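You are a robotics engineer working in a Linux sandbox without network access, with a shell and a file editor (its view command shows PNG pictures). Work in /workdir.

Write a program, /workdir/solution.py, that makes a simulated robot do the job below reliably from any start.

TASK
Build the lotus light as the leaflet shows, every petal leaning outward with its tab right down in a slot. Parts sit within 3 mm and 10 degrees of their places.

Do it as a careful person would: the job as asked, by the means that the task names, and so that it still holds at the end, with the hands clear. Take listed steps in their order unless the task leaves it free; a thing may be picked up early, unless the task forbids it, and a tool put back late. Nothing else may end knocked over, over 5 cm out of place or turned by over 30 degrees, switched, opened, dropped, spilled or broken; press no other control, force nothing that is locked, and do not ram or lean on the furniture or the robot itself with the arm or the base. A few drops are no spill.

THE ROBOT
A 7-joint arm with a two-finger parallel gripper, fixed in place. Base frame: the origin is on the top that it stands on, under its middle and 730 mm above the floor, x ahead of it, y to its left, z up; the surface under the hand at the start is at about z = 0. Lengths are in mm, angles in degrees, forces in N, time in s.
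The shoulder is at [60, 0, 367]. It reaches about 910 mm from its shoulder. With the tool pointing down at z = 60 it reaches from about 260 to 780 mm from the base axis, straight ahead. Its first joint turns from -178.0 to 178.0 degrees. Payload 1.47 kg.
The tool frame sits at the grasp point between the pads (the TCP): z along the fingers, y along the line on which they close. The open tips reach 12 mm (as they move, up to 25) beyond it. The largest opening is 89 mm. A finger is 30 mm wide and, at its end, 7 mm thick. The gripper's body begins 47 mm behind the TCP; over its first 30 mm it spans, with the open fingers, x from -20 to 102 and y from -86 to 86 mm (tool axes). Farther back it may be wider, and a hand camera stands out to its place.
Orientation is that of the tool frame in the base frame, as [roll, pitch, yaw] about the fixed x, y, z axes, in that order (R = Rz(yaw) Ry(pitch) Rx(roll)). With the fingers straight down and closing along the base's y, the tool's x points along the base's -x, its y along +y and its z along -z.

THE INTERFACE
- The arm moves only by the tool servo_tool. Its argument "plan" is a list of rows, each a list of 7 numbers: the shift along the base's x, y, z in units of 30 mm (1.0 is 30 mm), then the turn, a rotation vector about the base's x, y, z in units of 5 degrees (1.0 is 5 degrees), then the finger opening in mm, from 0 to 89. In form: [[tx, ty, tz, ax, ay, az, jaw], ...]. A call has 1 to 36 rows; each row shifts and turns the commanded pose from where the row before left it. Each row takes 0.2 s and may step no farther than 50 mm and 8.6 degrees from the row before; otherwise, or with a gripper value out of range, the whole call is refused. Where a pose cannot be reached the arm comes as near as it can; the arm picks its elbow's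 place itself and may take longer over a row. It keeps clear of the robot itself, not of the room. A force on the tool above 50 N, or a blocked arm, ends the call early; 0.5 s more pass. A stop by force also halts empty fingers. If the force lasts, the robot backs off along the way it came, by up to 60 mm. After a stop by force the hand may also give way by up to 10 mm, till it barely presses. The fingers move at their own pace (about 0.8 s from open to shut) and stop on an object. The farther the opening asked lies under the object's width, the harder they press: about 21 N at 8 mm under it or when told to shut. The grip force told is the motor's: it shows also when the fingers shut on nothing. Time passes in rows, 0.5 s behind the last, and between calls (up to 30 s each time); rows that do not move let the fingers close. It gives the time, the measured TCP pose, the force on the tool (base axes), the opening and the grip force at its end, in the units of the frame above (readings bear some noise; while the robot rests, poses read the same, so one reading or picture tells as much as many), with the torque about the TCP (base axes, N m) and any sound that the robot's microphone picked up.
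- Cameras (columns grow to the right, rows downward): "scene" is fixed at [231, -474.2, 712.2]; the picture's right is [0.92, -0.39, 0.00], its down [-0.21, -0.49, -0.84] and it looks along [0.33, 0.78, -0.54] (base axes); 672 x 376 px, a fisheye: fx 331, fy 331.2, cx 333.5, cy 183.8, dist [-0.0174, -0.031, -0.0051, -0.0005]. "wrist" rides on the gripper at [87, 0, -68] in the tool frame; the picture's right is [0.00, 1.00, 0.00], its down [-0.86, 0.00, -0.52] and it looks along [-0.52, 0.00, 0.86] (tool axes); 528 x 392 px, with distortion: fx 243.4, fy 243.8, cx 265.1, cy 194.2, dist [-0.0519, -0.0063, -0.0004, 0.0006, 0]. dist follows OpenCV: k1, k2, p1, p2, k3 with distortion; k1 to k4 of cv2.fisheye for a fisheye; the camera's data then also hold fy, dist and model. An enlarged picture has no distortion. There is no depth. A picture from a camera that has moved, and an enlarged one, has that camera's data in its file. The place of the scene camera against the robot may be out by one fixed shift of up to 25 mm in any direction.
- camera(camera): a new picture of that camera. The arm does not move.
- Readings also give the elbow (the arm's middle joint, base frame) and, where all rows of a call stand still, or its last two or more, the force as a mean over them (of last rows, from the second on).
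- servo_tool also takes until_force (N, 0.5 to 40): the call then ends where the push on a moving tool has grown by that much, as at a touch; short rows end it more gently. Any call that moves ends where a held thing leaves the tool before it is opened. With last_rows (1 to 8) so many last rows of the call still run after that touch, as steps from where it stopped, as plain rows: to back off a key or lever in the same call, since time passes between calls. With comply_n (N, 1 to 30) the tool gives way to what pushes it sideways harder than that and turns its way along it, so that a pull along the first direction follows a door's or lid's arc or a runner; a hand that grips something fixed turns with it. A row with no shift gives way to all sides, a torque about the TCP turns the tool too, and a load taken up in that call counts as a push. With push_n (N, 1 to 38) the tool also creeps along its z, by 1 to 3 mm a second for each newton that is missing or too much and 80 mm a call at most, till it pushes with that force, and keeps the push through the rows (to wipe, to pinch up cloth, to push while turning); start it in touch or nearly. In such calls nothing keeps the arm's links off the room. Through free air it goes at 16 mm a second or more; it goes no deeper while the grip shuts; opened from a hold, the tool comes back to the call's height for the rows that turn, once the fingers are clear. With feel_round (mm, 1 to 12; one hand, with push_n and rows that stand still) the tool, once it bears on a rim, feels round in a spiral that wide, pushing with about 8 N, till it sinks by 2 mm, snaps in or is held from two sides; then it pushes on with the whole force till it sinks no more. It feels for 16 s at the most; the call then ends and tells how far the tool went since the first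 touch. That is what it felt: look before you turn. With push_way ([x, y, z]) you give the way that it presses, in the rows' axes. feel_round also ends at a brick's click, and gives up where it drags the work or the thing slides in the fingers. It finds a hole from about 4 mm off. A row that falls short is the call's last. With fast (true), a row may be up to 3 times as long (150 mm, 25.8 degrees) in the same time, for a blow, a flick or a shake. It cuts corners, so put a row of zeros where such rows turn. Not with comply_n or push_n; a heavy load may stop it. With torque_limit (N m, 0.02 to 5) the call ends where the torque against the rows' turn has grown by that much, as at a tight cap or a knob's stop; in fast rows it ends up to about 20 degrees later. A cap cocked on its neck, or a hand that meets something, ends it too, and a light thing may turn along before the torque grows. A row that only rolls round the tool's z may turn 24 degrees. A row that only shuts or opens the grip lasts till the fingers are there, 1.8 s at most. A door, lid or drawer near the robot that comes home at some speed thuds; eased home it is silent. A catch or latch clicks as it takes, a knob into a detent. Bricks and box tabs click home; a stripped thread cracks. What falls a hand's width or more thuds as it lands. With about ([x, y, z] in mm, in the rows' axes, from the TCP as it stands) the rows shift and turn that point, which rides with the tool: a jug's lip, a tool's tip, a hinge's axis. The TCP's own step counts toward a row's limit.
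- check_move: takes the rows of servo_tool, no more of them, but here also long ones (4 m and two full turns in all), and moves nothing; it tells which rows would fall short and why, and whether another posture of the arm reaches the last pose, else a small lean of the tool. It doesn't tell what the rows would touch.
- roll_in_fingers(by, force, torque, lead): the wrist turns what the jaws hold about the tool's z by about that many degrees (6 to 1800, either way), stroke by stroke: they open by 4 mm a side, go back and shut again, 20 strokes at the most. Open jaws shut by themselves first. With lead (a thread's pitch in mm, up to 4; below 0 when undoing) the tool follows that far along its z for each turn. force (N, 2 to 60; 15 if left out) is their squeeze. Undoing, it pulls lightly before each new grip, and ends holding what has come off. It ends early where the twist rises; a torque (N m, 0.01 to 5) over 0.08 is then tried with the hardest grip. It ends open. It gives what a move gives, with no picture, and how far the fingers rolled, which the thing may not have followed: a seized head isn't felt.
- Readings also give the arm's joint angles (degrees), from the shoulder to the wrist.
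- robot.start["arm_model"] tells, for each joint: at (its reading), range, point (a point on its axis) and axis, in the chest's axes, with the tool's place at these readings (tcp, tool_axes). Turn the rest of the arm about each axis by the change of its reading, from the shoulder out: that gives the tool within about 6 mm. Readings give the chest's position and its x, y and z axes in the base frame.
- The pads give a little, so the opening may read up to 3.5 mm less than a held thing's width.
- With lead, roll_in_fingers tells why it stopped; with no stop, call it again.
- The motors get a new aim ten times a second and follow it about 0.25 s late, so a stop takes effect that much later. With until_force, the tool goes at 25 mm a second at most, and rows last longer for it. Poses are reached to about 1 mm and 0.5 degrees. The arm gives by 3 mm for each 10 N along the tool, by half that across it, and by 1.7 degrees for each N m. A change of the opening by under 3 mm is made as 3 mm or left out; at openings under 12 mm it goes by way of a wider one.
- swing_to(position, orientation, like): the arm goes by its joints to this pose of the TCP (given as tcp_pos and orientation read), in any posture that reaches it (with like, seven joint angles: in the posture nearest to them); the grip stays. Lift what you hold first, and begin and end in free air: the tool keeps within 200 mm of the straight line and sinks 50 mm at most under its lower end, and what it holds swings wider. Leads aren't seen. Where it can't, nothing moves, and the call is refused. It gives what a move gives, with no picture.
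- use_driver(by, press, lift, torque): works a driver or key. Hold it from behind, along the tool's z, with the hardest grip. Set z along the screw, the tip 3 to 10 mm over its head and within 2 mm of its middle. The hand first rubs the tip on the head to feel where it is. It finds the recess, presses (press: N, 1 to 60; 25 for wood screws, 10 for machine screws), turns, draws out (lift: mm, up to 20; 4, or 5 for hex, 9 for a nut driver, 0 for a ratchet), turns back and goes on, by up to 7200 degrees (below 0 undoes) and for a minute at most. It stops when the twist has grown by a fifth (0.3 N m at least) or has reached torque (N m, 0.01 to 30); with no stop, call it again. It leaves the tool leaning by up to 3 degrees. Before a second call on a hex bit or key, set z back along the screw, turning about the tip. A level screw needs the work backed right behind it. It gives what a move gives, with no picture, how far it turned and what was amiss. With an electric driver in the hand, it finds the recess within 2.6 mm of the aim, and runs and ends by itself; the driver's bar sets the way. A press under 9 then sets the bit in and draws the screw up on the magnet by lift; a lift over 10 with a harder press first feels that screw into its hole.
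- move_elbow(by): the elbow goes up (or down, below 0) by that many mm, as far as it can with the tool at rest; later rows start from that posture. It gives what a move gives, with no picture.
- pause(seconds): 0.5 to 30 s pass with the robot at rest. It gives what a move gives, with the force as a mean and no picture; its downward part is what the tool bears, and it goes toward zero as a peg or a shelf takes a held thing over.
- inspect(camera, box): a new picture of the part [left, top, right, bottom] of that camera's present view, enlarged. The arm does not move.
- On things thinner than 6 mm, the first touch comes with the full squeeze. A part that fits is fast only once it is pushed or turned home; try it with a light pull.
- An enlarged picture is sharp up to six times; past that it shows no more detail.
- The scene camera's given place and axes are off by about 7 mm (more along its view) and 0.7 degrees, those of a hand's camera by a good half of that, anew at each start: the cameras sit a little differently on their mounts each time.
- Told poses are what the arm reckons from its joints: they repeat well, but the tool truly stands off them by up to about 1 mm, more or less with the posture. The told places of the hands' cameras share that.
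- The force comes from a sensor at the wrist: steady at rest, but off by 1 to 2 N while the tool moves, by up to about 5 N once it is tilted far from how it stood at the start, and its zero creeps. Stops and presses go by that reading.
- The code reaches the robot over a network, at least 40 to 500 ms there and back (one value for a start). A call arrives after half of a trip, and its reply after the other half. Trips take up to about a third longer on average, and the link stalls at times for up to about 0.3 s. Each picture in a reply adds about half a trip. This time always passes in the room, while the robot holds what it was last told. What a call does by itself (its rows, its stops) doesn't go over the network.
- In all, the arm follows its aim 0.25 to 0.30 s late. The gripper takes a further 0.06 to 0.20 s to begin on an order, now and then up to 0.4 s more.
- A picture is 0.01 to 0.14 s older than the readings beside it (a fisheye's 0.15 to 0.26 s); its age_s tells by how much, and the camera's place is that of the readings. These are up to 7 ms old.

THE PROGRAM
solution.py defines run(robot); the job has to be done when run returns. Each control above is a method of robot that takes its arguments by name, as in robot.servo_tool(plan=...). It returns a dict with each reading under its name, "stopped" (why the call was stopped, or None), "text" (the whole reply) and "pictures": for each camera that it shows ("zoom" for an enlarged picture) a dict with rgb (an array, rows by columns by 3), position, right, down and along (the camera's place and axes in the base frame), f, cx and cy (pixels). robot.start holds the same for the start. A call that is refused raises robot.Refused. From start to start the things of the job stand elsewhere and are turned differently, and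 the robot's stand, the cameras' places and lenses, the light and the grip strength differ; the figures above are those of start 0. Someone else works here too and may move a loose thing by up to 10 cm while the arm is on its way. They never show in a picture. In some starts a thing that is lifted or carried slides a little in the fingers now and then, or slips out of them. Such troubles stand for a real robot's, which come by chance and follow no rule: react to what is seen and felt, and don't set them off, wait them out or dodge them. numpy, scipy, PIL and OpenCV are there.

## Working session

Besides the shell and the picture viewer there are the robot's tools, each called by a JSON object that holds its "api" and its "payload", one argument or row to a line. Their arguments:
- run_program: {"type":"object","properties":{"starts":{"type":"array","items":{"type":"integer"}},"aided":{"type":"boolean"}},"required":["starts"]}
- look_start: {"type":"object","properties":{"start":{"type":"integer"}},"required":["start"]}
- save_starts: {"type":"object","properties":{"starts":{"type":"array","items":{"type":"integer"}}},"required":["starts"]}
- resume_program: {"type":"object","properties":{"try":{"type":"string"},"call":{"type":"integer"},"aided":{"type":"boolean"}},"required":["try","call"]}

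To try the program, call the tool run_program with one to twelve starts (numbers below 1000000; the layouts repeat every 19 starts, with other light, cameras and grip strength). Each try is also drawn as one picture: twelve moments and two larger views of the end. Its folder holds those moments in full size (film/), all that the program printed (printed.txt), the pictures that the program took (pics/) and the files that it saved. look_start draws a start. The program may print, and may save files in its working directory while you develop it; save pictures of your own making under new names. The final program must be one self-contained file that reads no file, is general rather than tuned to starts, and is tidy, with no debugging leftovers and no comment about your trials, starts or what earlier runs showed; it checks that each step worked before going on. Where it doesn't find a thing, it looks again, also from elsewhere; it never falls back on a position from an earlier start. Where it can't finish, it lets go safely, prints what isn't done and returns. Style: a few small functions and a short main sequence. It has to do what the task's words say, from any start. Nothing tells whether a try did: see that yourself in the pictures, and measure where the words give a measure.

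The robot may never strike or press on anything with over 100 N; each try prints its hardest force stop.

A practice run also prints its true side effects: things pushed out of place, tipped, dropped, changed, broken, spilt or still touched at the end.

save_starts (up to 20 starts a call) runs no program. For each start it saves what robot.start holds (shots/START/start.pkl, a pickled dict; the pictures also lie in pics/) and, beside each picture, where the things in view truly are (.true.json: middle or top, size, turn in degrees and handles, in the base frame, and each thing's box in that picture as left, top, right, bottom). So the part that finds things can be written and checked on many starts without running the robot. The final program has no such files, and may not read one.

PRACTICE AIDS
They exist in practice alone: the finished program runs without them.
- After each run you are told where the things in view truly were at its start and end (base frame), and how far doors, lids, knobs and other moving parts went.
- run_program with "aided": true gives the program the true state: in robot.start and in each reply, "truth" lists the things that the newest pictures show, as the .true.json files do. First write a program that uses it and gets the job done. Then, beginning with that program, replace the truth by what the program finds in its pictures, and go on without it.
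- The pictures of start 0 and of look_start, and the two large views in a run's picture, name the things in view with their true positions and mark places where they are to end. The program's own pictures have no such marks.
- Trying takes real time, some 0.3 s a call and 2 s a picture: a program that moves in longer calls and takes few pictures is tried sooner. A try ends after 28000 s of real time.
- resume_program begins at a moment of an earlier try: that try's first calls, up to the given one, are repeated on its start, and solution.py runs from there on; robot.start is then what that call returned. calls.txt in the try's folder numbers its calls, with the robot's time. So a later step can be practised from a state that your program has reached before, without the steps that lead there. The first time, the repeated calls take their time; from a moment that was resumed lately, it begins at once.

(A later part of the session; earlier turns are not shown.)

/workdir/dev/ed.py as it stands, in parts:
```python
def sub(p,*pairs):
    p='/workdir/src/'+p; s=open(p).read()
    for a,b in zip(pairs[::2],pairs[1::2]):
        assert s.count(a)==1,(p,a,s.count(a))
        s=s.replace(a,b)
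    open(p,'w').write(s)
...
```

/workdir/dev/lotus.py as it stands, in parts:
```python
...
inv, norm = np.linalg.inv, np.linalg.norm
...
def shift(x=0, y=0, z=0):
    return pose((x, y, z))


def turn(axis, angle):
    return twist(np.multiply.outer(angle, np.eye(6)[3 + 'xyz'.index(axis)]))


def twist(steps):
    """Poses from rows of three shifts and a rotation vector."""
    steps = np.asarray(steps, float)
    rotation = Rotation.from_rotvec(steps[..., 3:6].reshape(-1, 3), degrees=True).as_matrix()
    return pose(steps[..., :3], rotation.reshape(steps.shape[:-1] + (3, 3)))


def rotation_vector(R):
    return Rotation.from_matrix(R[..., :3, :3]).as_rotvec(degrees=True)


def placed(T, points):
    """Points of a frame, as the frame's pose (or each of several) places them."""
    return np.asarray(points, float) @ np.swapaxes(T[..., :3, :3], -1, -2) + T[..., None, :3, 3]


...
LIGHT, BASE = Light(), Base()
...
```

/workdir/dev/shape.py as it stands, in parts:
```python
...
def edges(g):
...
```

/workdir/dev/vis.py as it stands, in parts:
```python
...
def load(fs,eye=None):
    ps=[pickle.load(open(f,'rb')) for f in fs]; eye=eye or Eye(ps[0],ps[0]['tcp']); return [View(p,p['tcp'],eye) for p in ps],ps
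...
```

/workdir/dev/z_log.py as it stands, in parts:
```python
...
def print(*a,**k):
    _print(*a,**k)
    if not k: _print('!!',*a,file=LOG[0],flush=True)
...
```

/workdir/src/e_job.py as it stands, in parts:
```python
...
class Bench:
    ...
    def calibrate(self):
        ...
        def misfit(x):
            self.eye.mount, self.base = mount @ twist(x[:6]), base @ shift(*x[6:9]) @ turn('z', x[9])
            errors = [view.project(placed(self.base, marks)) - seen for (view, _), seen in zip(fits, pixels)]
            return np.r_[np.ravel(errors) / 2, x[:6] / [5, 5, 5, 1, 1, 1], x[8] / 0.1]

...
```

```bash
cd /workdir; ls runs/048_start78 | grep -v '^v[0-9]' ; ls runs | tail -30; ls shots | head -30; cat dev/vis.py; cat runs/048_start78/printed.txt | head
```

```text
calls.txt
film
film.png
log.txt
pics
printed.txt
solution.py
state.pkl
043_start65
043_start66
043_start67
043_start68
043_start69
043_start70
043_start71
043_start72
043_start73
043_start74
044_start67
044_start68
045_start68
046_start0
047_start3
048_start75
048_start76
048_start77
048_start78
048_start79
048_start80
048_start81
048_start82
048_start86
048_start87
049_start82
050_start82
051_start0
051_start82
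052_start82
0
1
10
11
12
13
14
15
16
17
18
2
3
4
5
6
7
8
9
import sys,glob,pickle,time; sys.path.insert(0,'/workdir/dev')
from lotus import *
np.set_printoptions(precision=2,suppress=True,linewidth=180)
def load(fs,eye=None):
    ps=[pickle.load(open(f,'rb')) for f in fs]; eye=eye or Eye(ps[0],ps[0]['tcp']); return [View(p,p['tcp'],eye) for p in ps],ps
def draw(v,items,img=None,sq=1):
    im=np.uint8(v.rgb[...,::-1]).copy() if img is None else img
    for shape,T in items:
        T=T@np.diag([1,sq,1,1]); P,S,C=shape.outline(placed(inv(T),v.pose[:3,3])[0])
        for u in v.project(placed(T,P)):
            if np.abs(u).max()<3000: cv2.circle(im,tuple(int(k) for k in u*16),12,(0,255,255),-1,cv2.LINE_AA,shift=4)
    return im
def sheet(tiles,n,out='/tmp/m1.png',k=1):
    h=max(t.shape[0] for t in tiles); w=max(t.shape[1] for t in tiles); tiles=[np.pad(t,((0,h-t.shape[0]),(0,w-t.shape[1]),(0,0))) for t in tiles]
    while len(tiles)%n: tiles.append(tiles[0]*0)
    m=np.vstack([np.hstack(tiles[i:i+n]) for i in range(0,len(tiles),n)]); cv2.imwrite(out,cv2.resize(m,None,fx=k,fy=k,interpolation=cv2.INTER_AREA))
def grey(views):
    c=np.concatenate([v.chroma[(v.contrast[...,0]>35)&(v.contrast[...,0]<85)] for v in views]); H,a,b=np.histogram2d(c[:,0],c[:,1],bins=40,range=[[-.02,.18],[-.05,.3]]); i,j=np.unravel_index(H.argmax(),H.shape); return np.array([a[i]+.0025,b[j]+.004])
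def cmap(v):
    c=v.colours; return np.uint8(np.clip(c['pink'][...,None]*[200,0,255]+c['white'][...,None]*[255,255,255]+c['collar'][...,None]*[0,220,255]+c['green'][...,None]*[0,160,0]+c['board'][...,None]*[90,30,30],0,255))
def ang(T): return Rotation.from_matrix(T[:3,:3]).as_euler('ZYX',degrees=True)
NAMES={p.name:p for p in (PINK,WHITE,LIGHT)}
class E: pass
def loadv(f,eye=None):
    d=pickle.load(open(f,'rb')); v=View.__new__(View); v.rgb=d['rgb'].astype(np.float32); v.hand=d['hand']; v.width=d['width']; v.told=d['told']; v.f=d['f']; v.middle=d['middle']; v.size=np.array(v.rgb.shape[1::-1])
    if eye is None: eye=E(); eye.mount=d['mount']; eye.grey=d['grey']
    v.eye=eye; v.d=d; return v
def run_views(run):
    fs=sorted(glob.glob(f'/workdir/runs/{run}*/v*.pkl')); e=loadv(fs[-1]).eye; return [loadv(f,e) for f in fs]
def dots(v,P,im,c=(0,255,255)):
    for u in v.project(P):
        if np.abs(u).max()<3000: cv2.circle(im,tuple(int(k) for k in u*16),16,c,-1,cv2.LINE_AA,shift=4)
    return im
def bgr(v): return np.uint8(v.rgb[...,::-1]).copy()
def label(im,t): cv2.putText(im,str(t),(4,18),0,.6,(0,255,255),2); return im
Looking again: the tea light could not be brought over its seat.
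Looking again: the white petal is no longer where it was.
The lotus light is built.
```

```bash
cd /workdir/dev; cat > t54.py <<'EOF'
from vis import *
R=pickle.load(open('cal.pkl','rb'))
marks=BASE.edges[0][::7]
def proj(f,mount,pts):
    local=placed(inv(f['told']@mount),pts)
    return local[:,:2]*f['f']/local[:,2:]+f['middle']
def cal(r,sp=5,sa=1,px=2,loss='linear'):
    fits=[f for f in r['fits'] if f['q']>0.5]
    mount=r['mount']; base=fits[0]['T']; base=shift(*base[:2,3],26)@turn('z',rotation_vector(base)[2])
    pix=[proj(f,mount,placed(f['T'],marks)) for f in fits]
    def mis(x):
        m=mount@twist(x[:6]); b=base@shift(*x[6:9])@turn('z',x[9])
        e=[proj(f,m,placed(b,marks))-p for f,p in zip(fits,pix)]
        return np.r_[np.ravel(e)/px,x[:6]/([sp]*3+[sa]*3),x[8]/0.1]
    s=least_squares(mis,np.zeros(10),x_scale=[1,1,1,.2,.2,.2,1,1,1,1],loss=loss).x
    b=base@shift(*s[6:9])@turn('z',s[9])
    res=mis(s)[:-7].reshape(len(fits),-1)*px/2
    return s,b,np.sqrt((res**2).mean(1))
if __name__=='__main__':
    np.set_printoptions(precision=2,suppress=True,linewidth=200)
    for r in R:
        s,b,res=cal(r)
        print(r['name'],s[:6],'yawerr %.2f'%((rotation_vector(b)[2]-r['yaw']+36)%72-36),res)
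EOF
python t54.py
```

```text
038_start19 [-1.76  0.    4.74  0.2  -0.6   1.2 ] yawerr -1.01 [0.14 0.47 0.29 0.38 0.16 0.74]
038_start20 [ 2.66 -0.66  9.12 -0.12  0.13  0.31] yawerr 0.12 [0.1  0.14 0.04 0.08 0.25 0.21]
038_start21 [-1.37 -2.34 -5.88 -0.    0.17  0.04] yawerr -0.19 [0.7  0.74 0.58 0.45 0.41 0.4 ]
038_start22 [-1.62 -0.71  7.89 -0.07  0.05  0.3 ] yawerr 0.17 [0.1  0.11 0.2  0.09 0.16 0.29]
038_start23 [ 1.    0.43 -4.14 -0.17 -0.19  0.18] yawerr -0.81 [0.1  0.12 0.32 0.16 0.2  0.37]
038_start24 [ 0.59  1.79  2.22 -0.27 -0.16  0.77] yawerr -0.61 [0.25 0.3  0.28 0.3  0.32 0.16]
038_start25 [ 1.63 -0.53  0.64  0.15 -0.02  0.12] yawerr 0.17 [0.14 0.14 0.49 0.31 0.13 0.27]
038_start26 [ 3.11  1.99 -3.77  0.39  0.46  0.08] yawerr 0.01 [0.04 0.06 0.21 0.08 0.11 0.12]
038_start27 [-1.42 -1.28  2.56 -0.   -0.07  0.16] yawerr -0.12 [0.22 0.14 0.17 0.07 0.22 0.02]
038_start28 [-5.2   1.05 -6.11  0.68 -0.05  0.18] yawerr -0.25 [0.54 1.01 0.39 0.24 0.6  0.82]
039_start29 [-2.38 -1.02  5.6  -0.43 -0.33  0.71] yawerr -0.97 [0.14 0.25 0.51 0.06 0.14 0.61]
039_start30 [ 0.35  1.69 -1.39 -0.12  0.33 -0.23] yawerr 0.25 [0.18 0.23 0.12 0.12 0.44 0.13]
039_start31 [ 3.75 -1.2   1.06 -0.08  0.45 -0.26] yawerr 0.26 [0.1  0.07 0.03 0.07 0.15 0.06]
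039_start32 [ 1.15 -0.92  7.61 -0.19 -0.45  0.62] yawerr -0.74 [0.25 0.45 0.2  0.17 0.31 0.15]
039_start33 [ 1.48 -2.12  4.05 -0.09 -0.44  1.04] yawerr -0.72 [0.41 0.24 0.29 0.51 0.27 0.15]
039_start34 [-2.28 -2.79  9.65  0.24 -0.1   0.15] yawerr 0.15 [0.12 0.13 0.09]
039_start35 [-7.01 -0.97 -0.53 -0.15 -0.2  -0.22] yawerr -0.09 [0.12 0.11 0.26 0.08 0.08 0.14]
039_start36 [ 2.88 -0.19  3.52  0.13  0.01  0.1 ] yawerr -0.23 [0.08 0.21 0.22 0.15 0.27 0.23]
039_start37 [-4.34  0.7  -2.71  0.12  0.09 -0.23] yawerr 0.37 [0.04 0.16 0.09 0.1  0.18 0.22]
039_start38 [-0.73  3.71 -3.96 -0.06  0.02  0.13] yawerr -0.36 [0.11 0.1  0.1  0.12 0.07 0.13]
040_start39 [-1.63 -1.14  4.14  0.06 -0.39  0.01] yawerr -0.36 [0.07 0.17 0.37 0.24 0.07 0.4 ]
040_start40 [-2.74  0.8   1.21 -0.24  0.35 -0.58] yawerr 0.39 [0.44 0.84 0.89 0.3  0.89 1.01]
040_start41 [ 3.12 -0.9  -3.68  0.08 -0.09  0.33] yawerr 0.09 [0.07 0.18 0.14 0.05 0.08 0.15]
040_start42 [ 3.88  5.04 -2.44  0.05  0.3   0.33] yawerr -0.31 [0.09 0.36 0.38 0.32 0.17 0.3 ]
040_start43 [ 3.16 -1.01  1.23 -0.6   0.12 -0.23] yawerr 0.39 [0.29 0.14 0.08 0.11 0.31 0.24]
040_start44 [ 3.97 -1.83  2.07 -0.01  0.11  0.04] yawerr 0.32 [0.12 0.53 0.26 0.27 0.45 0.33]
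040_start45 [ 2.63 -3.53 -2.39 -0.06 -0.49  0.71] yawerr -0.89 [0.21 0.15 0.24 0.21 0.12 0.1 ]
040_start46 [-0.87  1.76  0.54  0.13 -0.56  1.05] yawerr -0.86 [0.2  0.26 0.08 0.17 0.87 0.61]
040_start47 [ 1.92 -0.05  2.01  0.03  0.05  0.07] yawerr -0.12 [0.3  0.19 0.27 0.08 0.35 0.06]
040_start48 [ 1.85  0.22 -6.05 -0.17 -0.62 -0.01] yawerr -0.33 [0.11 0.16 0.08 0.14 0.14 0.11]
040_start49 [ 0.4   1.36 -2.46 -0.35  0.44 -0.46] yawerr 0.48 [0.15 0.16 0.28 0.27 0.45 0.44]
040_start50 [ 0.48  1.73  3.96 -0.06 -0.12  0.23] yawerr -0.19 [0.28 0.11 0.5  0.51 0.08 0.13]
041_start51 [ 0.34 -3.54  1.06  0.4   0.39 -0.27] yawerr -0.02 [0.18 0.2  0.08 0.18 0.28 0.22]
041_start52 [ 3.13  0.77 -1.43 -0.1   0.13  0.57] yawerr -0.56 [0.14 0.37 0.1  0.07 0.26 0.2 ]
041_start53 [-3.41 -0.66 -2.75 -0.4  -0.25 -0.02] yawerr -0.02 [0.12 0.39 0.24 0.5  0.49 0.74]
041_start54 [-1.21  5.15  6.11 -0.02 -0.08  0.46] yawerr -0.26 [0.39 0.4  0.21 0.12 0.22 0.28]
041_start55 [-3.23  0.64 -1.48  0.02 -0.07 -0.31] yawerr -0.21 [0.3  0.61 0.36 0.11 0.39 0.28]
041_start56 [-2.24 -3.44  0.78 -0.02  0.21 -0.21] yawerr 0.12 [0.21 0.26 0.23 0.1  0.3  0.15]
041_start57 [ 3.25 -2.73  8.1  -0.19 -0.4  -0.11] yawerr -0.20 [0.2  0.22 0.53 0.35 0.22 0.21]
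041_start58 [-3.9  -1.3   1.34 -0.03  0.07 -0.36] yawerr 0.31 [0.19 0.06 0.11 0.18 0.06 0.15]
041_start59 [-0.82  0.27 -2.79 -0.12 -0.02 -0.11] yawerr 0.14 [0.33 0.34 0.38 0.42 0.39 0.08]
041_start60 [-0.87  1.65 -7.58 -0.23  0.07  0.77] yawerr -0.69 [0.03 0.11 0.22 0.06 0.12 0.17]
041_start61 [-1.23  1.08  2.35  0.17  0.02 -0.16] yawerr 0.48 [0.33 0.24 0.19 0.34 0.16 0.04]
041_start62 [ 0.77  0.61 -3.06  0.07 -0.08  0.33] yawerr -0.53 [0.06 0.13 0.12 0.14 0.1  0.19]
044_start67 [-3.58  0.59 -1.75  0.2  -0.16  0.07] yawerr -0.24 [0.29 0.12 0.18 0.27 0.26 0.3 ]
044_start68 [-0.67 -1.16 -1.34 -0.38  0.42 -0.53] yawerr 0.50 [0.12 0.16 0.06 0.09 0.22 0.09]
048_start75 [-1.31  3.95  3.63  0.11 -0.16 -0.26] yawerr 0.12 [0.09 0.28 0.08 0.22 0.09 0.36]
048_start76 [-0.93  0.14 -0.12 -0.34 -0.21 -0.31] yawerr 0.11 [0.07 0.09 0.11 0.12 0.13 0.1 ]
048_start77 [ 0.64  2.36 -1.06 -0.11 -0.2  -0.48] yawerr 0.09 [0.16 0.11 0.12 0.13 0.19 0.17]
048_start78 [ 0.68 -0.9  -3.4  -0.34 -0.78  0.83] yawerr -1.08 [0.1  0.11 0.65 0.37 0.17 0.52]
048_start79 [-3.33 -0.7  -3.69  0.01  0.11  0.53] yawerr 0.29 [0.05 0.15 0.08 0.1  0.26 0.16]
048_start80 [-1.31 -2.13  1.62  0.1   0.3  -0.34] yawerr 0.70 [0.2  0.56 0.3  0.4  0.25 0.33]
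048_start81 [ 2.77  2.12  0.12 -0.17  0.27 -0.18] yawerr 0.13 [0.97 0.58 0.3  0.47 0.22 0.18]
048_start82 [-1.3   2.4  12.56  0.28  0.43 -0.32] yawerr 0.31 [0.1  0.13 0.23 0.09 0.06 0.3 ]
048_start86 [ 5.98 -1.49 13.68 -0.46 -0.97  0.98] yawerr -1.20 [0.18 0.46 0.58 0.31 0.73 1.27]
048_start87 [-2.76  1.55 -7.11  0.19  0.03 -0.16] yawerr 0.08 [0.06 0.05 0.22 0.09 0.05 0.2 ]
```

```bash
cd /workdir/dev; cat > t55.py <<'EOF'
from t54 import *
np.set_printoptions(precision=2,suppress=True,linewidth=200)
for sp,sa,px,loss in [(5,1,2,'linear'),(5,.5,2,'linear'),(5,.3,2,'linear'),(5,.3,4,'linear'),(4,.3,8,'linear'),(4,.3,12,'linear'),(4,.3,20,'linear'),(5,.15,4,'linear'),(5,.05,4,'linear'),(5,.3,.5,'cauchy'),(5,.1,.5,'cauchy')]:
    S=[];Y=[]
    for r in R:
        s,b,res=cal(r,sp,sa,px,loss); S.append(s[:6]); Y.append((rotation_vector(b)[2]-r['yaw']+36)%72-36)
    S=np.array(S);Y=np.array(Y)
    print(sp,sa,px,loss,'mean',S.mean(0),'std',S.std(0),'yaw mean %.2f std %.2f max %.2f'%(Y.mean(),Y.std(),np.abs(Y).max()))
EOF
python t55.py; python - <<'EOF'
import json,glob
for f in sorted(glob.glob('/workdir/shots/0/**/*.true.json',recursive=True))[:1]:
    print(f); print(open(f).read()[:1500])
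EOF
```

```text
5 1 2 linear mean [-0.14  0.08  0.75 -0.04 -0.05  0.13] std [2.63 1.95 4.71 0.23 0.32 0.44] yaw mean -0.14 std 0.45 max 1.20
5 0.5 2 linear mean [-0.23  0.09  0.75 -0.04 -0.01  0.06] std [2.61 1.94 4.71 0.2  0.19 0.21] yaw mean -0.06 std 0.25 max 0.66
5 0.3 2 linear mean [-0.25  0.12  0.76 -0.03  0.01  0.03] std [2.66 1.95 4.71 0.16 0.13 0.12] yaw mean -0.03 std 0.22 max 0.61
5 0.3 4 linear mean [-0.22  0.17  0.77 -0.02  0.    0.01] std [2.67 1.92 4.7  0.09 0.07 0.05] yaw mean -0.01 std 0.24 max 0.67
4 0.3 8 linear mean [-0.18  0.2   0.76 -0.01 -0.    0.  ] std [2.61 1.85 4.51 0.06 0.07 0.03] yaw mean -0.00 std 0.24 max 0.69
4 0.3 12 linear mean [-0.17  0.22  0.73 -0.01 -0.    0.  ] std [2.6  1.83 4.25 0.05 0.06 0.02] yaw mean -0.00 std 0.25 max 0.70
4 0.3 20 linear mean [-0.16  0.25  0.66 -0.01 -0.   -0.  ] std [2.59 1.78 3.6  0.05 0.06 0.02] yaw mean -0.00 std 0.25 max 0.70
5 0.15 4 linear mean [-0.2   0.22  0.79 -0.01  0.    0.  ] std [2.83 2.02 4.71 0.03 0.02 0.02] yaw mean -0.00 std 0.24 max 0.70
5 0.05 4 linear mean [-0.19  0.25  0.79 -0.    0.    0.  ] std [2.9  2.07 4.71 0.   0.   0.  ] yaw mean 0.00 std 0.25 max 0.71
5 0.3 0.5 cauchy mean [-0.29  1.24 -0.3  -0.01 -0.01  0.11] std [2.68 6.71 7.54 0.21 0.47 0.64] yaw mean -0.11 std 0.71 max 2.92
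5 0.1 0.5 cauchy mean [-0.3   1.24 -0.29 -0.01 -0.01  0.1 ] std [2.71 6.66 7.5  0.2  0.41 0.58] yaw mean -0.09 std 0.62 max 2.91
/workdir/shots/0/pics/000_scene.true.json
{"time_s": 0.0, "things": [{"name": "electric tea light", "centre": [407.0, -196.0, 25.0], "size": [38.0, 38.0, 37.0], "yaw": -118.0, "tilt": 0, "foot_top_z": [6.0, 43.0], "box": [344, 366, 361, 383]}, {"name": "pink lotus petal", "centre": [404.0, 297.0, 40.0], "size": [52.0, 56.0, 66.0], "yaw": -90.0, "tilt": 2, "foot_top_z": [6.0, 75.0]}, {"name": "pink lotus petal", "centre": [269.0, 187.0, 40.0], "size": [52.0, 56.0, 66.0], "yaw": -90.0, "tilt": 2, "foot_top_z": [6.0, 75.0], "box": [238, 264, 257, 271]}, {"name": "pink lotus petal", "centre": [359.0, 187.0, 40.0], "size": [52.0, 56.0, 66.0], "yaw": -90.0, "tilt": 2, "foot_top_z": [6.0, 75.0], "box": [269, 257, 289, 264]}, {"name": "white lotus petal", "centre": [224.0, -390.0, 45.0], "size": [26.0, 42.0, 75.0], "yaw": -90.0, "tilt": 2, "foot_top_z": [7.0, 83.0], "box": [292, 467, 316, 479]}, {"name": "white lotus petal", "centre": [314.0, -390.0, 45.0], "size": [26.0, 42.0, 75.0], "yaw": -90.0, "tilt": 2, "foot_top_z": [7.0, 83.0], "box": [340, 453, 362, 464]}, {"name": "white lotus petal", "centre": [505.0, -340.0, 6.0], "size": [26.0, 42.0, 75.0], "yaw": 44.0, "tilt": 79, "foot_top_z": [-14.0, 26.0], "box": [410, 393, 434, 424]}, {"name": "white lotus petal", "centre": [269.0, -290.0, 45.0], "size": [26.0, 42.0, 75.0], "yaw": -90.0, "tilt": 2, "foot_top_z": [7.0, 83.0], "box": [296, 421, 319, 431]}, {"name": "white lotus petal", "centre": [359.0, -290.0, 45.0], "size": [26.0, 42.0, 75.0], "yaw": -90.0, "tilt": 2, "foot
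```

```bash
cd /workdir/dev; python - <<'EOF'
from ed import sub
sub('../src/e_job.py','x[:6] / [5, 5, 5, 1, 1, 1], x[8] / 0.1]','x[:3] / 5, x[3:6] / 0.3, x[8] / 0.1]')
EOF
grep -n "x\[3:6\]" ../src/e_job.py; cat ed.py; cd ..; sh dev/build.sh z_full.py; python -m py_compile solution.py; cat dev/z_log.py dev/z_full.py
```

```text
171:            return np.r_[np.ravel(errors) / 2, x[:3] / 5, x[3:6] / 0.3, x[8] / 0.1]
def sub(p,*pairs):
    p='/workdir/src/'+p; s=open(p).read()
    for a,b in zip(pairs[::2],pairs[1::2]):
        assert s.count(a)==1,(p,a,s.count(a))
        s=s.replace(a,b)
    open(p,'w').write(s)
def cut(p,a,b,new):
    p='/workdir/src/'+p; s=open(p).read(); i=s.index(a); j=s.index(b,i) if b else len(s); open(p,'w').write(s[:i]+new+s[j:])
LOG[0]=open('log.txt','w')
_print=print
def print(*a,**k):
    _print(*a,**k)
    if not k: _print('!!',*a,file=LOG[0],flush=True)
_photo=Bench.photo; _n=[0]
def photo(self,point,radius):
    v=_photo(self,point,radius); _n[0]+=1
    pickle.dump(dict(rgb=np.uint8(v.rgb),hand=v.hand,width=v.width,told=v.told,f=v.f,middle=v.middle,mount=self.eye.mount,grey=self.eye.grey,base=self.base,board=self.board,point=point,held=self.held and (self.held[0].name,self.held[1]),things=[(p.name,T) for p,T in self.things()],t=self.arm.reading['t']),open(f'v{_n[0]:03d}.pkl','wb')); DEBUG('photo',_n[0],self.arm.reading['t'],v.hand)
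    return v
Bench.photo=photo
_swing=Arm.swing
def swing(self,q):
    q0=self.joints; ok=_swing(self,q); e=np.abs(self.joints-q)[[1,3,4,5,6]].max()
    if not ok or e>12 or self.reading['stopped']: DEBUG('SWING',ok,q.round(),q0.round(),self.joints.round(),self.reading['stopped'])
    return ok
Arm.swing=swing
_move=Arm.move
def move(self,T,*a,**k):
    ok=_move(self,T,*a,**k); e=norm((self.pose-T)[:3,3]); s=self.reading['stopped']
    if s or e>2: DEBUG('  move',self.reading['t'],'short by',(self.pose-T)[:3,3],(s or '')[:70],[l[:150] for l in self.reading['text'].split('\n') if 'reach' in l or 'short' in l])
    return ok
Arm.move=move
_cr=Arm.can_reach
def can_reach(self,*T):
    ok=_cr(self,*T); DEBUG('  reach',len(T),ok,self.joints.round()); return ok
Arm.can_reach=can_reach
_glide=Arm.glide
def glide(self,a,b):
    if self.reading['finger_force']>0.8 and self.opening>22 and sys._getframe(1).f_code.co_name=='travel':
        P=self.forward(np.linspace(a,b,20))[0]; DEBUG('  leg',a.round(),b.round(),'z',P[:,2,3].min().round(),P[:,2,3].max().round(),'lean',round(max(map(lean,P))),'len',norm(np.diff(P[:,:3,3],axis=0),axis=1).sum().round(),norm((P[0]-P[-1])[:3,3]).round())
    _glide(self,a,b)
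Arm.glide=glide
import sys
_fw=Bench.find_workplace
def fw(b):
    _fw(b); DEBUG('base',b.base,'board',b.board,'leaflet',inv(b.board)@b.leaflet,'mount',b.eye.mount,'grey',b.eye.grey)
    pickle.dump(dict(base=b.base,board=b.board,leaflet=b.leaflet,start={k:v for k,v in b.arm.robot.start.items()}),open('state.pkl','wb'))
Bench.find_workplace=fw
_note=Arm.note
def note(self,reading,target):
    for l in reading['text'].split('\n'):
        if ' lean' in l or 'struck' in l or 'bump' in l or 'hit ' in l: print('LEAN',reading['t'],l[:150],reading['joint angles'])
    _note(self,reading,target)
Arm.note=note
_at=Arm.travel
def atravel(self,goal,*a):
    try: _at(self,goal,*a)
    except Trouble as e: DEBUG('NOWAY',str(e),self.joints.round(),goal.round(),self.pose); raise
Arm.travel=atravel
```

{"api": "run_program", "payload": {
  "starts": [83,84,85,88,89,90,91,92,93,94,95,101]
}}

```text
start 83: the program ran to its end; ended at 704 s after 569 calls; force stops 0; side effects: none; picture: runs/053_start83/film.png
truly, at the start (base frame, mm): electric tea light middle [408.0, -151.0, 25.0], turned 72.0 degrees; pink lotus petal middle [172.0, 356.0, 14.0], turned 23.0 degrees; pink lotus petal middle [314.0, 347.0, 40.0], turned -90.0 degrees; pink lotus petal middle [404.0, 347.0, 40.0], turned -90.0 degrees; pink lotus petal middle [269.0, 237.0, 40.0], turned -90.0 degrees; pink lotus petal middle [359.0, 237.0, 40.0], turned -90.0 degrees; white lotus petal middle [224.0, -340.0, 45.0], turned -90.0 degrees; white lotus petal middle [314.0, -340.0, 45.0], turned -90.0 degrees; white lotus petal middle [469.0, -325.0, 10.0], turned 14.0 degrees; white lotus petal middle [269.0, -240.0, 45.0], turned -90.0 degrees; white lotus petal middle [359.0, -240.0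, 45.0], turned -90.0 degrees; lotus leaflet middle [597.0, -32.0, 133.0], turned -92.0 degrees; lotus project board middle [324.0, 0.0, 11.0], turned -90.0 degrees; lotus base middle [289.0, 0.0, 16.0], turned -90.0 degrees
truly, at the end (base frame, mm): electric tea light middle [289.0, 0.0, 37.0], turned 71.0 degrees; pink lotus petal middle [213.0, 0.0, 44.0], turned -180.0 degrees; pink lotus petal middle [350.0, 45.0, 44.0], turned 36.0 degrees; pink lotus petal middle [265.0, 72.0, 44.0], turned 108.0 degrees; pink lotus petal middle [350.0, -45.0, 44.0], turned -36.0 degrees; pink lotus petal middle [266.0, -72.0, 44.0], turned -108.0 degrees; white lotus petal middle [332.0, 0.0, 49.0], turned 0.0 degrees; white lotus petal middle [302.0, 41.0, 49.0], turned 72.0 degrees; white lotus petal middle [254.0, 25.0, 49.0], turned 144.0 degrees; white lotus petal middle [303.0, -41.0, 49.0], turned -72.0 degrees; white lotus petal middle [254.0, -26.0, 49.0], turned -144.0 degrees; lotus base middle [289.0, 0.0, 16.0], turned -90.0 degrees; lotus project board middle [324.0, 0.0, 11.0], turned -90.0 degrees; lotus leaflet middle [597.0, -32.0, 133.0], turned -92.0 degrees
The lotus light is built.

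start 84: the program ran to its end; ended at 905 s after 549 calls; force stops 0; side effects: none; picture: runs/053_start84/film.png
truly, at the start (base frame, mm): electric tea light middle [455.0, 83.0, 25.0], turned 92.0 degrees; pink lotus petal middle [157.0, 519.0, 7.0], turned 80.0 degrees; pink lotus petal middle [314.0, 497.0, 40.0], turned -90.0 degrees; pink lotus petal middle [404.0, 497.0, 40.0], turned -90.0 degrees; pink lotus petal middle [276.0, 402.0, 22.0], turned 30.0 degrees; pink lotus petal middle [359.0, 387.0, 40.0], turned -90.0 degrees; white lotus petal middle [224.0, -190.0, 45.0], turned -90.0 degrees; white lotus petal middle [314.0, -190.0, 45.0], turned -90.0 degrees; white lotus petal middle [404.0, -190.0, 45.0], turned -90.0 degrees; white lotus petal middle [269.0, -90.0, 45.0], turned -90.0 degrees; white lotus petal middle [359.0, -90.0, 45.0], turned -90.0 degrees; lotus base middle [289.0, 150.0, 16.0], turned -90.0 degrees; lotus project board middle [324.0, 150.0, 11.0], turned -90.0 degrees; lotus leaflet middle [595.0, 156.0, 133.0], turned -90.0 degrees
truly, at the end (base frame, mm): electric tea light middle [290.0, 149.0, 37.0], turned 94.0 degrees; pink lotus petal middle [266.0, 77.0, 44.0], turned -108.0 degrees; pink lotus petal middle [351.0, 194.0, 44.0], turned 36.0 degrees; pink lotus petal middle [267.0, 222.0, 44.0], turned 108.0 degrees; pink lotus petal middle [214.0, 150.0, 44.0], turned -180.0 degrees; pink lotus petal middle [351.0, 105.0, 44.0], turned -36.0 degrees; white lotus petal middle [333.0, 149.0, 49.0], turned 0.0 degrees; white lotus petal middle [303.0, 109.0, 49.0], turned -72.0 degrees; white lotus petal middle [256.0, 125.0, 50.0], turned -144.0 degrees; white lotus petal middle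 [303.0, 190.0, 49.0], turned 72.0 degrees; white lotus petal middle [256.0, 174.0, 50.0], turned 144.0 degrees; lotus base middle [290.0, 150.0, 16.0], turned -90.0 degrees; lotus project board middle [324.0, 149.0, 11.0], turned -90.0 degrees
The lotus light is built.

start 85: the program ran to its end; ended at 676 s after 526 calls; force stops 0; side effects: none; picture: runs/053_start85/film.png
truly, at the start (base frame, mm): electric tea light middle [440.0, -120.0, 25.0], turned -164.0 degrees; pink lotus petal middle [224.0, 247.0, 40.0], turned -90.0 degrees; pink lotus petal middle [314.0, 247.0, 40.0], turned -90.0 degrees; pink lotus petal middle [404.0, 247.0, 40.0], turned -90.0 degrees; pink lotus petal middle [269.0, 137.0, 40.0], turned -90.0 degrees; pink lotus petal middle [359.0, 137.0, 40.0], turned -90.0 degrees; white lotus petal middle [224.0, -440.0, 45.0], turned -90.0 degrees; white lotus petal middle [314.0, -440.0, 45.0], turned -90.0 degrees; white lotus petal middle [404.0, -440.0, 45.0], turned -90.0 degrees; white lotus petal middle [269.0, -340.0, 45.0], turned -90.0 degrees; white lotus petal middle [359.0, -340.0, 45.0], turned -90.0 degrees; lotus leaflet middle [589.0, -100.0, 133.0], turned -90.0 degrees; lotus project board middle [324.0, -100.0, 11.0], turned -90.0 degrees; lotus base middle [289.0, -100.0, 16.0], turned -90.0 degrees
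truly, at the end (base frame, mm): electric tea light middle [289.0, -101.0, 37.0], turned -156.0 degrees; pink lotus petal middle [350.0, -145.0, 44.0], turned -36.0 degrees; pink lotus petal middle [265.0, -173.0, 44.0], turned -108.0 degrees; pink lotus petal middle [213.0, -101.0, 44.0], turned -180.0 degrees; pink lotus petal middle [350.0, -56.0, 44.0], turned 36.0 degrees; pink lotus petal middle [265.0, -28.0, 44.0], turned 108.0 degrees; white lotus petal middle [331.0, -100.0, 49.0], turned 0.0 degrees; white lotus petal middle [302.0, -60.0, 49.0], turned 72.0 degrees; white lotus petal middle [254.0, -76.0, 49.0], turned 144.0 degrees; white lotus petal middle [302.0, -141.0, 49.0], turned -72.0 degrees; white lotus petal middle [254.0, -126.0, 49.0], turned -144.0 degrees; lotus base middle [288.0, -101.0, 16.0], turned -90.0 degrees; lotus project board middle [324.0, -100.0, 11.0], turned -90.0 degrees; lotus leaflet middle [589.0, -100.0, 133.0], turned -90.0 degrees
The lotus light is built.

start 88: the program ran to its end; ended at 828 s after 615 calls; force stops 0; side effects: none; picture: runs/053_start88/film.png
truly, at the start (base frame, mm): electric tea light middle [441.0, 116.0, 25.0], turned -45.0 degrees; pink lotus petal middle [-16.0, 333.0, 40.0], turned -45.0 degrees; pink lotus petal middle [44.0, 422.0, 22.0], turned 117.0 degrees; pink lotus petal middle [139.0, 477.0, 12.0], turned -131.0 degrees; pink lotus petal middle [93.0, 287.0, 40.0], turned -45.0 degrees; pink lotus petal middle [157.0, 351.0, 40.0], turned -45.0 degrees; white lotus petal middle [469.0, -153.0, 45.0], turned -45.0 degrees; white lotus petal middle [533.0, -89.0, 45.0], turned -45.0 degrees; white lotus petal middle [691.0, 56.0, 4.0], turned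 31.0 degrees; white lotus petal middle [431.0, -50.0, 45.0], turned -45.0 degrees; white lotus petal middle [494.0, 13.0, 45.0], turned -45.0 degrees; lotus leaflet middle [487.0, 346.0, 133.0], turned -45.0 degrees; lotus project board middle [300.0, 158.0, 11.0], turned -45.0 degrees; lotus base middle [275.0, 134.0, 16.0], turned -45.0 degrees
truly, at the end (base frame, mm): electric tea light middle [275.0, 134.0, 37.0], turned -33.0 degrees; pink lotus petal middle [350.0, 147.0, 44.0], turned 10.0 degrees; pink lotus petal middle [285.0, 209.0, 44.0], turned 82.0 degrees; pink lotus petal middle [223.0, 78.0, 44.0], turned -134.0 degrees; pink lotus petal middle [311.0, 67.0, 44.0], turned -62.0 degrees; pink lotus petal middle [207.0, 166.0, 44.0], turned 154.0 degrees; white lotus petal middle [314.0, 115.0, 49.0], turned -26.0 degrees; white lotus petal middle [270.0, 91.0, 49.0], turned -98.0 degrees; white lotus petal middle [233.0, 126.0, 49.0], turned -170.0 degrees; white lotus petal middle [305.0, 165.0, 49.0], turned 46.0 degrees; white lotus petal middle [255.0, 171.0, 49.0], turned 118.0 degrees; lotus base middle [276.0, 133.0, 16.0], turned -44.0 degrees; lotus project board middle [300.0, 158.0, 11.0], turned -45.0 degrees; lotus leaflet middle [487.0, 346.0, 133.0], turned -45.0 degrees
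Looking again: the pink petal could not be made out in the fingers.
The lotus light is built.

start 89: the program ran to its end; ended at 689 s after 567 calls; force stops 0; side effects: none; picture: runs/053_start89/film.png
truly, at the start (base frame, mm): electric tea light middle [425.0, -230.0, 25.0], turned -65.0 degrees; pink lotus petal middle [224.0, 197.0, 40.0], turned -90.0 degrees; pink lotus petal middle [314.0, 197.0, 40.0], turned -90.0 degrees; pink lotus petal middle [446.0, 196.0, 18.0], turned 135.0 degrees; pink lotus petal middle [269.0, 87.0, 40.0], turned -90.0 degrees; pink lotus petal middle [359.0, 87.0, 40.0], turned -90.0 degrees; white lotus petal middle [224.0, -490.0, 45.0], turned -90.0 degrees; white lotus petal middle [314.0, -490.0, 45.0], turned -90.0 degrees; white lotus petal middle [404.0, -490.0, 45.0], turned -90.0 degrees; white lotus petal middle [269.0, -390.0, 45.0], turned -90.0 degrees; white lotus petal middle [359.0, -390.0, 45.0], turned -90.0 degrees; lotus leaflet middle [597.0, -137.0, 133.0], turned -92.0 degrees; lotus project board middle [324.0, -150.0, 11.0], turned -90.0 degrees; lotus base middle [289.0, -150.0, 16.0], turned -90.0 degrees
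truly, at the end (base frame, mm): electric tea light middle [287.0, -149.0, 37.0], turned -57.0 degrees; pink lotus petal middle [349.0, -194.0, 44.0], turned -36.0 degrees; pink lotus petal middle [264.0, -222.0, 44.0], turned -108.0 degrees; pink lotus petal middle [211.0, -149.0, 44.0], turned 180.0 degrees; pink lotus petal middle [348.0, -105.0, 44.0], turned 36.0 degrees; pink lotus petal middle [263.0, -77.0, 44.0], turned 108.0 degrees; white lotus petal middle [329.0, -149.0, 50.0], turned 0.0 degrees; white lotus petal middle [300.0, -109.0, 50.0], turned 72.0 degrees; white lotus petal middle [252.0, -124.0, 49.0], turned 144.0 degrees; white lotus petal middle [300.0, -190.0, 49.0], turned -72.0 degrees; white lotus petal middle [252.0, -175.0, 49.0], turned -144.0 degrees; lotus base middle [287.0, -149.0, 16.0], turned -90.0 degrees; lotus project board middle [324.0, -150.0, 11.0], turned -90.0 degrees; lotus leaflet middle [597.0, -137.0, 133.0], turned -92.0 degrees
The lotus light is built.

start 90: the program ran to its end; ended at 715 s after 501 calls; force stops 0; side effects: none; picture: runs/053_start90/film.png
truly, at the start (base frame, mm): electric tea light middle [418.0, -193.0, 25.0], turned 158.0 degrees; pink lotus petal middle [224.0, 197.0, 40.0], turned -90.0 degrees; pink lotus petal middle [314.0, 197.0, 40.0], turned -90.0 degrees; pink lotus petal middle [467.0, 205.0, 10.0], turned 111.0 degrees; pink lotus petal middle [269.0, 87.0, 40.0], turned -90.0 degrees; pink lotus petal middle [359.0, 87.0, 40.0], turned -90.0 degrees; white lotus petal middle [224.0, -490.0, 45.0], turned -90.0 degrees; white lotus petal middle [314.0, -490.0, 45.0], turned -90.0 degrees; white lotus petal middle [404.0, -490.0, 45.0],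 turned -90.0 degrees; white lotus petal middle [269.0, -390.0, 45.0], turned -90.0 degrees; white lotus petal middle [359.0, -390.0, 45.0], turned -90.0 degrees; lotus project board middle [324.0, -150.0, 11.0], turned -90.0 degrees; lotus base middle [289.0, -150.0, 16.0], turned -90.0 degrees; lotus leaflet middle [598.0, -122.0, 133.0], turned -88.0 degrees
truly, at the end (base frame, mm): electric tea light middle [288.0, -150.0, 37.0], turned 165.0 degrees; pink lotus petal middle [349.0, -196.0, 44.0], turned -36.0 degrees; pink lotus petal middle [264.0, -223.0, 44.0], turned -108.0 degrees; pink lotus petal middle [212.0, -150.0, 44.0], turned 180.0 degrees; pink lotus petal middle [349.0, -106.0, 44.0], turned 36.0 degrees; pink lotus petal middle [264.0, -79.0, 44.0], turned 108.0 degrees; white lotus petal middle [331.0, -151.0, 49.0], turned 0.0 degrees; white lotus petal middle [302.0, -110.0, 49.0], turned 72.0 degrees; white lotus petal middle [253.0, -125.0, 49.0], turned 144.0 degrees; white lotus petal middle [301.0, -191.0, 49.0], turned -72.0 degrees; white lotus petal middle [253.0, -176.0, 49.0], turned -144.0 degrees; lotus base middle [288.0, -151.0, 16.0], turned -90.0 degrees; lotus project board middle [324.0, -150.0, 11.0], turned -90.0 degrees; lotus leaflet middle [598.0, -122.0, 133.0], turned -88.0 degrees
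The lotus light is built.

start 91: the program ran to its end; ended at 781 s after 552 calls; force stops 0; side effects: none; picture: runs/053_start91/film.png
truly, at the start (base frame, mm): electric tea light middle [415.0, -145.0, 25.0], turned 139.0 degrees; pink lotus petal middle [224.0, 247.0, 40.0], turned -90.0 degrees; pink lotus petal middle [314.0, 247.0, 40.0], turned -90.0 degrees; pink lotus petal middle [404.0, 247.0, 40.0], turned -90.0 degrees; pink lotus petal middle [269.0, 137.0, 40.0], turned -90.0 degrees; pink lotus petal middle [359.0, 137.0, 40.0], turned -90.0 degrees; white lotus petal middle [224.0, -440.0, 45.0], turned -90.0 degrees; white lotus petal middle [314.0, -440.0, 45.0], turned -90.0 degrees; white lotus petal middle [404.0, -440.0, 45.0], turned -90.0 degrees; white lotus petal middle [269.0, -340.0, 45.0], turned -90.0 degrees; white lotus petal middle [359.0, -340.0, 45.0], turned -90.0 degrees; lotus leaflet middle [597.0, -93.0, 133.0], turned -91.0 degrees; lotus project board middle [324.0, -100.0, 11.0], turned -90.0 degrees; lotus base middle [289.0, -100.0, 16.0], turned -90.0 degrees
truly, at the end (base frame, mm): electric tea light middle [290.0, -99.0, 37.0], turned 127.0 degrees; pink lotus petal middle [352.0, -143.0, 44.0], turned -35.0 degrees; pink lotus petal middle [267.0, -171.0, 44.0], turned -107.0 degrees; pink lotus petal middle [214.0, -101.0, 45.0], turned -179.0 degrees; pink lotus petal middle [351.0, -54.0, 44.0], turned 37.0 degrees; pink lotus petal middle [266.0, -27.0, 44.0], turned 109.0 degrees; white lotus petal middle [333.0, -98.0, 49.0], turned 1.0 degrees; white lotus petal middle [303.0, -58.0, 49.0], turned 73.0 degrees; white lotus petal middle [255.0, -74.0, 49.0], turned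 145.0 degrees; white lotus petal middle [304.0, -140.0, 49.0], turned -71.0 degrees; white lotus petal middle [255.0, -125.0, 49.0], turned -143.0 degrees; lotus base middle [290.0, -99.0, 16.0], turned -89.0 degrees; lotus project board middle [324.0, -100.0, 11.0], turned -90.0 degrees; lotus leaflet middle [597.0, -93.0, 133.0], turned -91.0 degrees
The lotus light is built.

start 92: the program ran to its end; ended at 791 s after 539 calls; force stops 0; side effects: none; picture: runs/053_start92/film.png
truly, at the start (base frame, mm): electric tea light middle [450.0, -67.0, 25.0], turned -7.0 degrees; pink lotus petal middle [224.0, 347.0, 40.0], turned -90.0 degrees; pink lotus petal middle [321.0, 326.0, 18.0], turned 85.0 degrees; pink lotus petal middle [404.0, 347.0, 40.0], turned -90.0 degrees; pink lotus petal middle [269.0, 237.0, 40.0], turned -90.0 degrees; pink lotus petal middle [359.0, 237.0, 40.0], turned -90.0 degrees; white lotus petal middle [140.0, -318.0, 6.0], turned 168.0 degrees; white lotus petal middle [314.0, -340.0, 45.0], turned -90.0 degrees; white lotus petal middle [404.0, -340.0, 45.0], turned -90.0 degrees; white lotus petal middle [269.0, -240.0, 45.0], turned -90.0 degrees; white lotus petal middle [359.0, -240.0, 45.0], turned -90.0 degrees; lotus leaflet middle [601.0, 5.0, 133.0], turned -89.0 degrees; lotus project board middle [324.0, 0.0, 11.0], turned -90.0 degrees; lotus base middle [289.0, 0.0, 16.0], turned -90.0 degrees
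truly, at the end (base frame, mm): electric tea light middle [287.0, 1.0, 37.0], turned -9.0 degrees; pink lotus petal middle [349.0, -44.0, 44.0], turned -36.0 degrees; pink lotus petal middle [212.0, 2.0, 44.0], turned 180.0 degrees; pink lotus petal middle [264.0, -71.0, 44.0], turned -108.0 degrees; pink lotus petal middle [349.0, 45.0, 44.0], turned 36.0 degrees; pink lotus petal middle [264.0, 73.0, 44.0], turned 108.0 degrees; white lotus petal middle [253.0, 26.0, 49.0], turned 144.0 degrees; white lotus petal middle [301.0, -40.0, 49.0], turned -72.0 degrees; white lotus petal middle [253.0, -24.0, 49.0], turned -144.0 degrees; white lotus petal middle [330.0, 1.0, 49.0], turned 0.0 degrees; white lotus petal middle [301.0, 42.0, 49.0], turned 72.0 degrees; lotus base middle [288.0, 1.0, 16.0], turned -90.0 degrees; lotus project board middle [324.0, 0.0, 11.0], turned -90.0 degrees; lotus leaflet middle [601.0, 5.0, 133.0], turned -89.0 degrees
The lotus light is built.

start 93: the program ran to its end; ended at 845 s after 599 calls; force stops 0; side effects: none; picture: runs/053_start93/film.png
truly, at the start (base frame, mm): electric tea light middle [406.0, -157.0, 25.0], turned -91.0 degrees; pink lotus petal middle [224.0, 247.0, 40.0], turned -90.0 degrees; pink lotus petal middle [310.0, 241.0, 21.0], turned 60.0 degrees; pink lotus petal middle [450.0, 283.0, 14.0], turned -155.0 degrees; pink lotus petal middle [269.0, 137.0, 40.0], turned -90.0 degrees; pink lotus petal middle [359.0, 137.0, 40.0], turned -90.0 degrees; white lotus petal middle [224.0, -440.0, 45.0], turned -90.0 degrees; white lotus petal middle [314.0, -440.0, 45.0], turned -90.0 degrees; white lotus petal middle [404.0, -440.0, 45.0], turned -90.0 degrees; white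 lotus petal middle [269.0, -340.0, 45.0], turned -90.0 degrees; white lotus petal middle [359.0, -340.0, 45.0], turned -90.0 degrees; lotus leaflet middle [597.0, -133.0, 133.0], turned -89.0 degrees; lotus project board middle [324.0, -100.0, 11.0], turned -90.0 degrees; lotus base middle [289.0, -100.0, 16.0], turned -90.0 degrees
truly, at the end (base frame, mm): electric tea light middle [291.0, -100.0, 37.0], turned -90.0 degrees; pink lotus petal middle [352.0, -145.0, 44.0], turned -36.0 degrees; pink lotus petal middle [267.0, -28.0, 44.0], turned 108.0 degrees; pink lotus petal middle [215.0, -100.0, 44.0], turned -180.0 degrees; pink lotus petal middle [352.0, -55.0, 44.0], turned 36.0 degrees; pink lotus petal middle [267.0, -172.0, 44.0], turned -108.0 degrees; white lotus petal middle [333.0, -100.0, 49.0], turned 0.0 degrees; white lotus petal middle [304.0, -60.0, 49.0], turned 72.0 degrees; white lotus petal middle [256.0, -75.0, 49.0], turned 144.0 degrees; white lotus petal middle [303.0, -141.0, 49.0], turned -72.0 degrees; white lotus petal middle [256.0, -125.0, 49.0], turned -144.0 degrees; lotus base middle [290.0, -100.0, 16.0], turned -90.0 degrees; lotus project board middle [324.0, -100.0, 11.0], turned -90.0 degrees; lotus leaflet middle [597.0, -133.0, 133.0], turned -89.0 degrees
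Looking again: the pink petal has left the fingers.
The lotus light is built.

start 94: the program ran to its end; ended at 767 s after 609 calls; force stops 0; side effects: none; picture: runs/053_start94/film.png
truly, at the start (base frame, mm): electric tea light middle [418.0, 66.0, 25.0], turned -165.0 degrees; pink lotus petal middle [141.0, 468.0, 4.0], turned -110.0 degrees; pink lotus petal middle [315.0, 459.0, 10.0], turned -4.0 degrees; pink lotus petal middle [404.0, 497.0, 40.0], turned -90.0 degrees; pink lotus petal middle [269.0, 387.0, 40.0], turned -90.0 degrees; pink lotus petal middle [359.0, 387.0, 40.0], turned -90.0 degrees; white lotus petal middle [224.0, -190.0, 45.0], turned -90.0 degrees; white lotus petal middle [314.0, -190.0, 45.0], turned -90.0 degrees; white lotus petal middle [504.0, -162.0, 6.0], turned 18.0 degrees; white lotus petal middle [269.0, -90.0, 45.0], turned -90.0 degrees; white lotus petal middle [359.0, -90.0, 45.0], turned -90.0 degrees; lotus leaflet middle [598.0, 169.0, 133.0], turned -89.0 degrees; lotus project board middle [324.0, 150.0, 11.0], turned -90.0 degrees; lotus base middle [289.0, 150.0, 16.0], turned -90.0 degrees
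truly, at the end (base frame, mm): electric tea light middle [289.0, 149.0, 37.0], turned -162.0 degrees; pink lotus petal middle [266.0, 77.0, 44.0], turned -108.0 degrees; pink lotus petal middle [213.0, 148.0, 44.0], turned -180.0 degrees; pink lotus petal middle [265.0, 221.0, 44.0], turned 108.0 degrees; pink lotus petal middle [350.0, 194.0, 44.0], turned 36.0 degrees; pink lotus petal middle [351.0, 105.0, 44.0], turned -36.0 degrees; white lotus petal middle [332.0, 150.0, 49.0], turned 0.0 degrees; white lotus petal middle [303.0, 108.0, 49.0], turned -72.0 degrees; white lotus petal middle [255.0, 123.0, 49.0], turned -144.0 degrees; white lotus petal middle [302.0, 190.0, 49.0], turned 72.0 degrees; white lotus petal middle [254.0, 174.0, 49.0], turned 144.0 degrees; lotus base middle [289.0, 149.0, 16.0], turned -90.0 degrees; lotus project board middle [324.0, 150.0, 11.0], turned -90.0 degrees
Looking again: the pink petal has left the fingers.
The lotus light is built.

start 95: the program ran to its end; ended at 738 s after 547 calls; force stops 0; side effects: none; picture: runs/053_start95/film.png
truly, at the start (base frame, mm): electric tea light middle [407.0, -196.0, 25.0], turned -118.0 degrees; pink lotus petal middle [224.0, 297.0, 40.0], turned -90.0 degrees; pink lotus petal middle [314.0, 297.0, 40.0], turned -90.0 degrees; pink lotus petal middle [404.0, 297.0, 40.0], turned -90.0 degrees; pink lotus petal middle [269.0, 187.0, 40.0], turned -90.0 degrees; pink lotus petal middle [359.0, 187.0, 40.0], turned -90.0 degrees; white lotus petal middle [224.0, -390.0, 45.0], turned -90.0 degrees; white lotus petal middle [314.0, -390.0, 45.0], turned -90.0 degrees; white lotus petal middle [505.0, -340.0, 6.0], turned 44.0 degrees; white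 lotus petal middle [269.0, -290.0, 45.0], turned -90.0 degrees; white lotus petal middle [359.0, -290.0, 45.0], turned -90.0 degrees; lotus leaflet middle [589.0, -50.0, 133.0], turned -90.0 degrees; lotus project board middle [324.0, -50.0, 11.0], turned -90.0 degrees; lotus base middle [289.0, -50.0, 16.0], turned -90.0 degrees
truly, at the end (base frame, mm): electric tea light middle [287.0, -52.0, 37.0], turned -106.0 degrees; pink lotus petal middle [349.0, -94.0, 44.0], turned -35.0 degrees; pink lotus petal middle [265.0, -124.0, 44.0], turned -107.0 degrees; pink lotus petal middle [211.0, -53.0, 44.0], turned -179.0 degrees; pink lotus petal middle [347.0, -5.0, 44.0], turned 37.0 degrees; pink lotus petal middle [262.0, 20.0, 44.0], turned 109.0 degrees; white lotus petal middle [330.0, -50.0, 49.0], turned 1.0 degrees; white lotus petal middle [300.0, -10.0, 49.0], turned 73.0 degrees; white lotus petal middle [252.0, -27.0, 50.0], turned 145.0 degrees; white lotus petal middle [301.0, -92.0, 49.0], turned -71.0 degrees; white lotus petal middle [253.0, -77.0, 49.0], turned -143.0 degrees; lotus base middle [287.0, -51.0, 16.0], turned -89.0 degrees; lotus project board middle [324.0, -50.0, 11.0], turned -90.0 degrees; lotus leaflet middle [589.0, -50.0, 133.0], turned -90.0 degrees
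The lotus light is built.

start 101: the program ran to its end; ended at 691 s after 549 calls; force stops 0; side effects: none; picture: runs/053_start101/film.png
truly, at the start (base frame, mm): electric tea light middle [450.0, -116.0, 25.0], turned -98.0 degrees; pink lotus petal middle [180.0, 312.0, 10.0], turned 147.0 degrees; pink lotus petal middle [314.0, 297.0, 40.0], turned -90.0 degrees; pink lotus petal middle [404.0, 297.0, 40.0], turned -90.0 degrees; pink lotus petal middle [269.0, 187.0, 40.0], turned -90.0 degrees; pink lotus petal middle [359.0, 187.0, 40.0], turned -90.0 degrees; white lotus petal middle [224.0, -390.0, 45.0], turned -90.0 degrees; white lotus petal middle [314.0, -390.0, 45.0], turned -90.0 degrees; white lotus petal middle [404.0, -390.0, 45.0], turned -90.0 degrees; white lotus petal middle [269.0, -290.0, 45.0], turned -90.0 degrees; white lotus petal middle [359.0, -290.0, 45.0], turned -90.0 degrees; lotus leaflet middle [596.0, -53.0, 133.0], turned -91.0 degrees; lotus project board middle [324.0, -50.0, 11.0], turned -90.0 degrees; lotus base middle [289.0, -50.0, 16.0], turned -90.0 degrees
truly, at the end (base frame, mm): electric tea light middle [282.0, -56.0, 37.0], turned -95.0 degrees; pink lotus petal middle [206.0, -49.0, 44.0], turned 174.0 degrees; pink lotus petal middle [348.0, -19.0, 44.0], turned 30.0 degrees; pink lotus petal middle [267.0, 18.0, 44.0], turned 102.0 degrees; pink lotus petal middle [338.0, -108.0, 44.0], turned -42.0 degrees; pink lotus petal middle [251.0, -126.0, 44.0], turned -114.0 degrees; white lotus petal middle [325.0, -61.0, 49.0], turned -6.0 degrees; white lotus petal middle [300.0, -18.0, 49.0], turned 66.0 degrees; white lotus petal middle [250.0, -27.0, 49.0], turned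 138.0 degrees; white lotus petal middle [291.0, -99.0, 49.0], turned -78.0 degrees; white lotus petal middle [245.0, -78.0, 49.0], turned -150.0 degrees; lotus base middle [282.0, -57.0, 16.0], turned -96.0 degrees; lotus project board middle [323.0, -52.0, 11.0], turned -90.0 degrees; lotus leaflet middle [596.0, -53.0, 133.0], turned -91.0 degrees
The lotus light is built.
```

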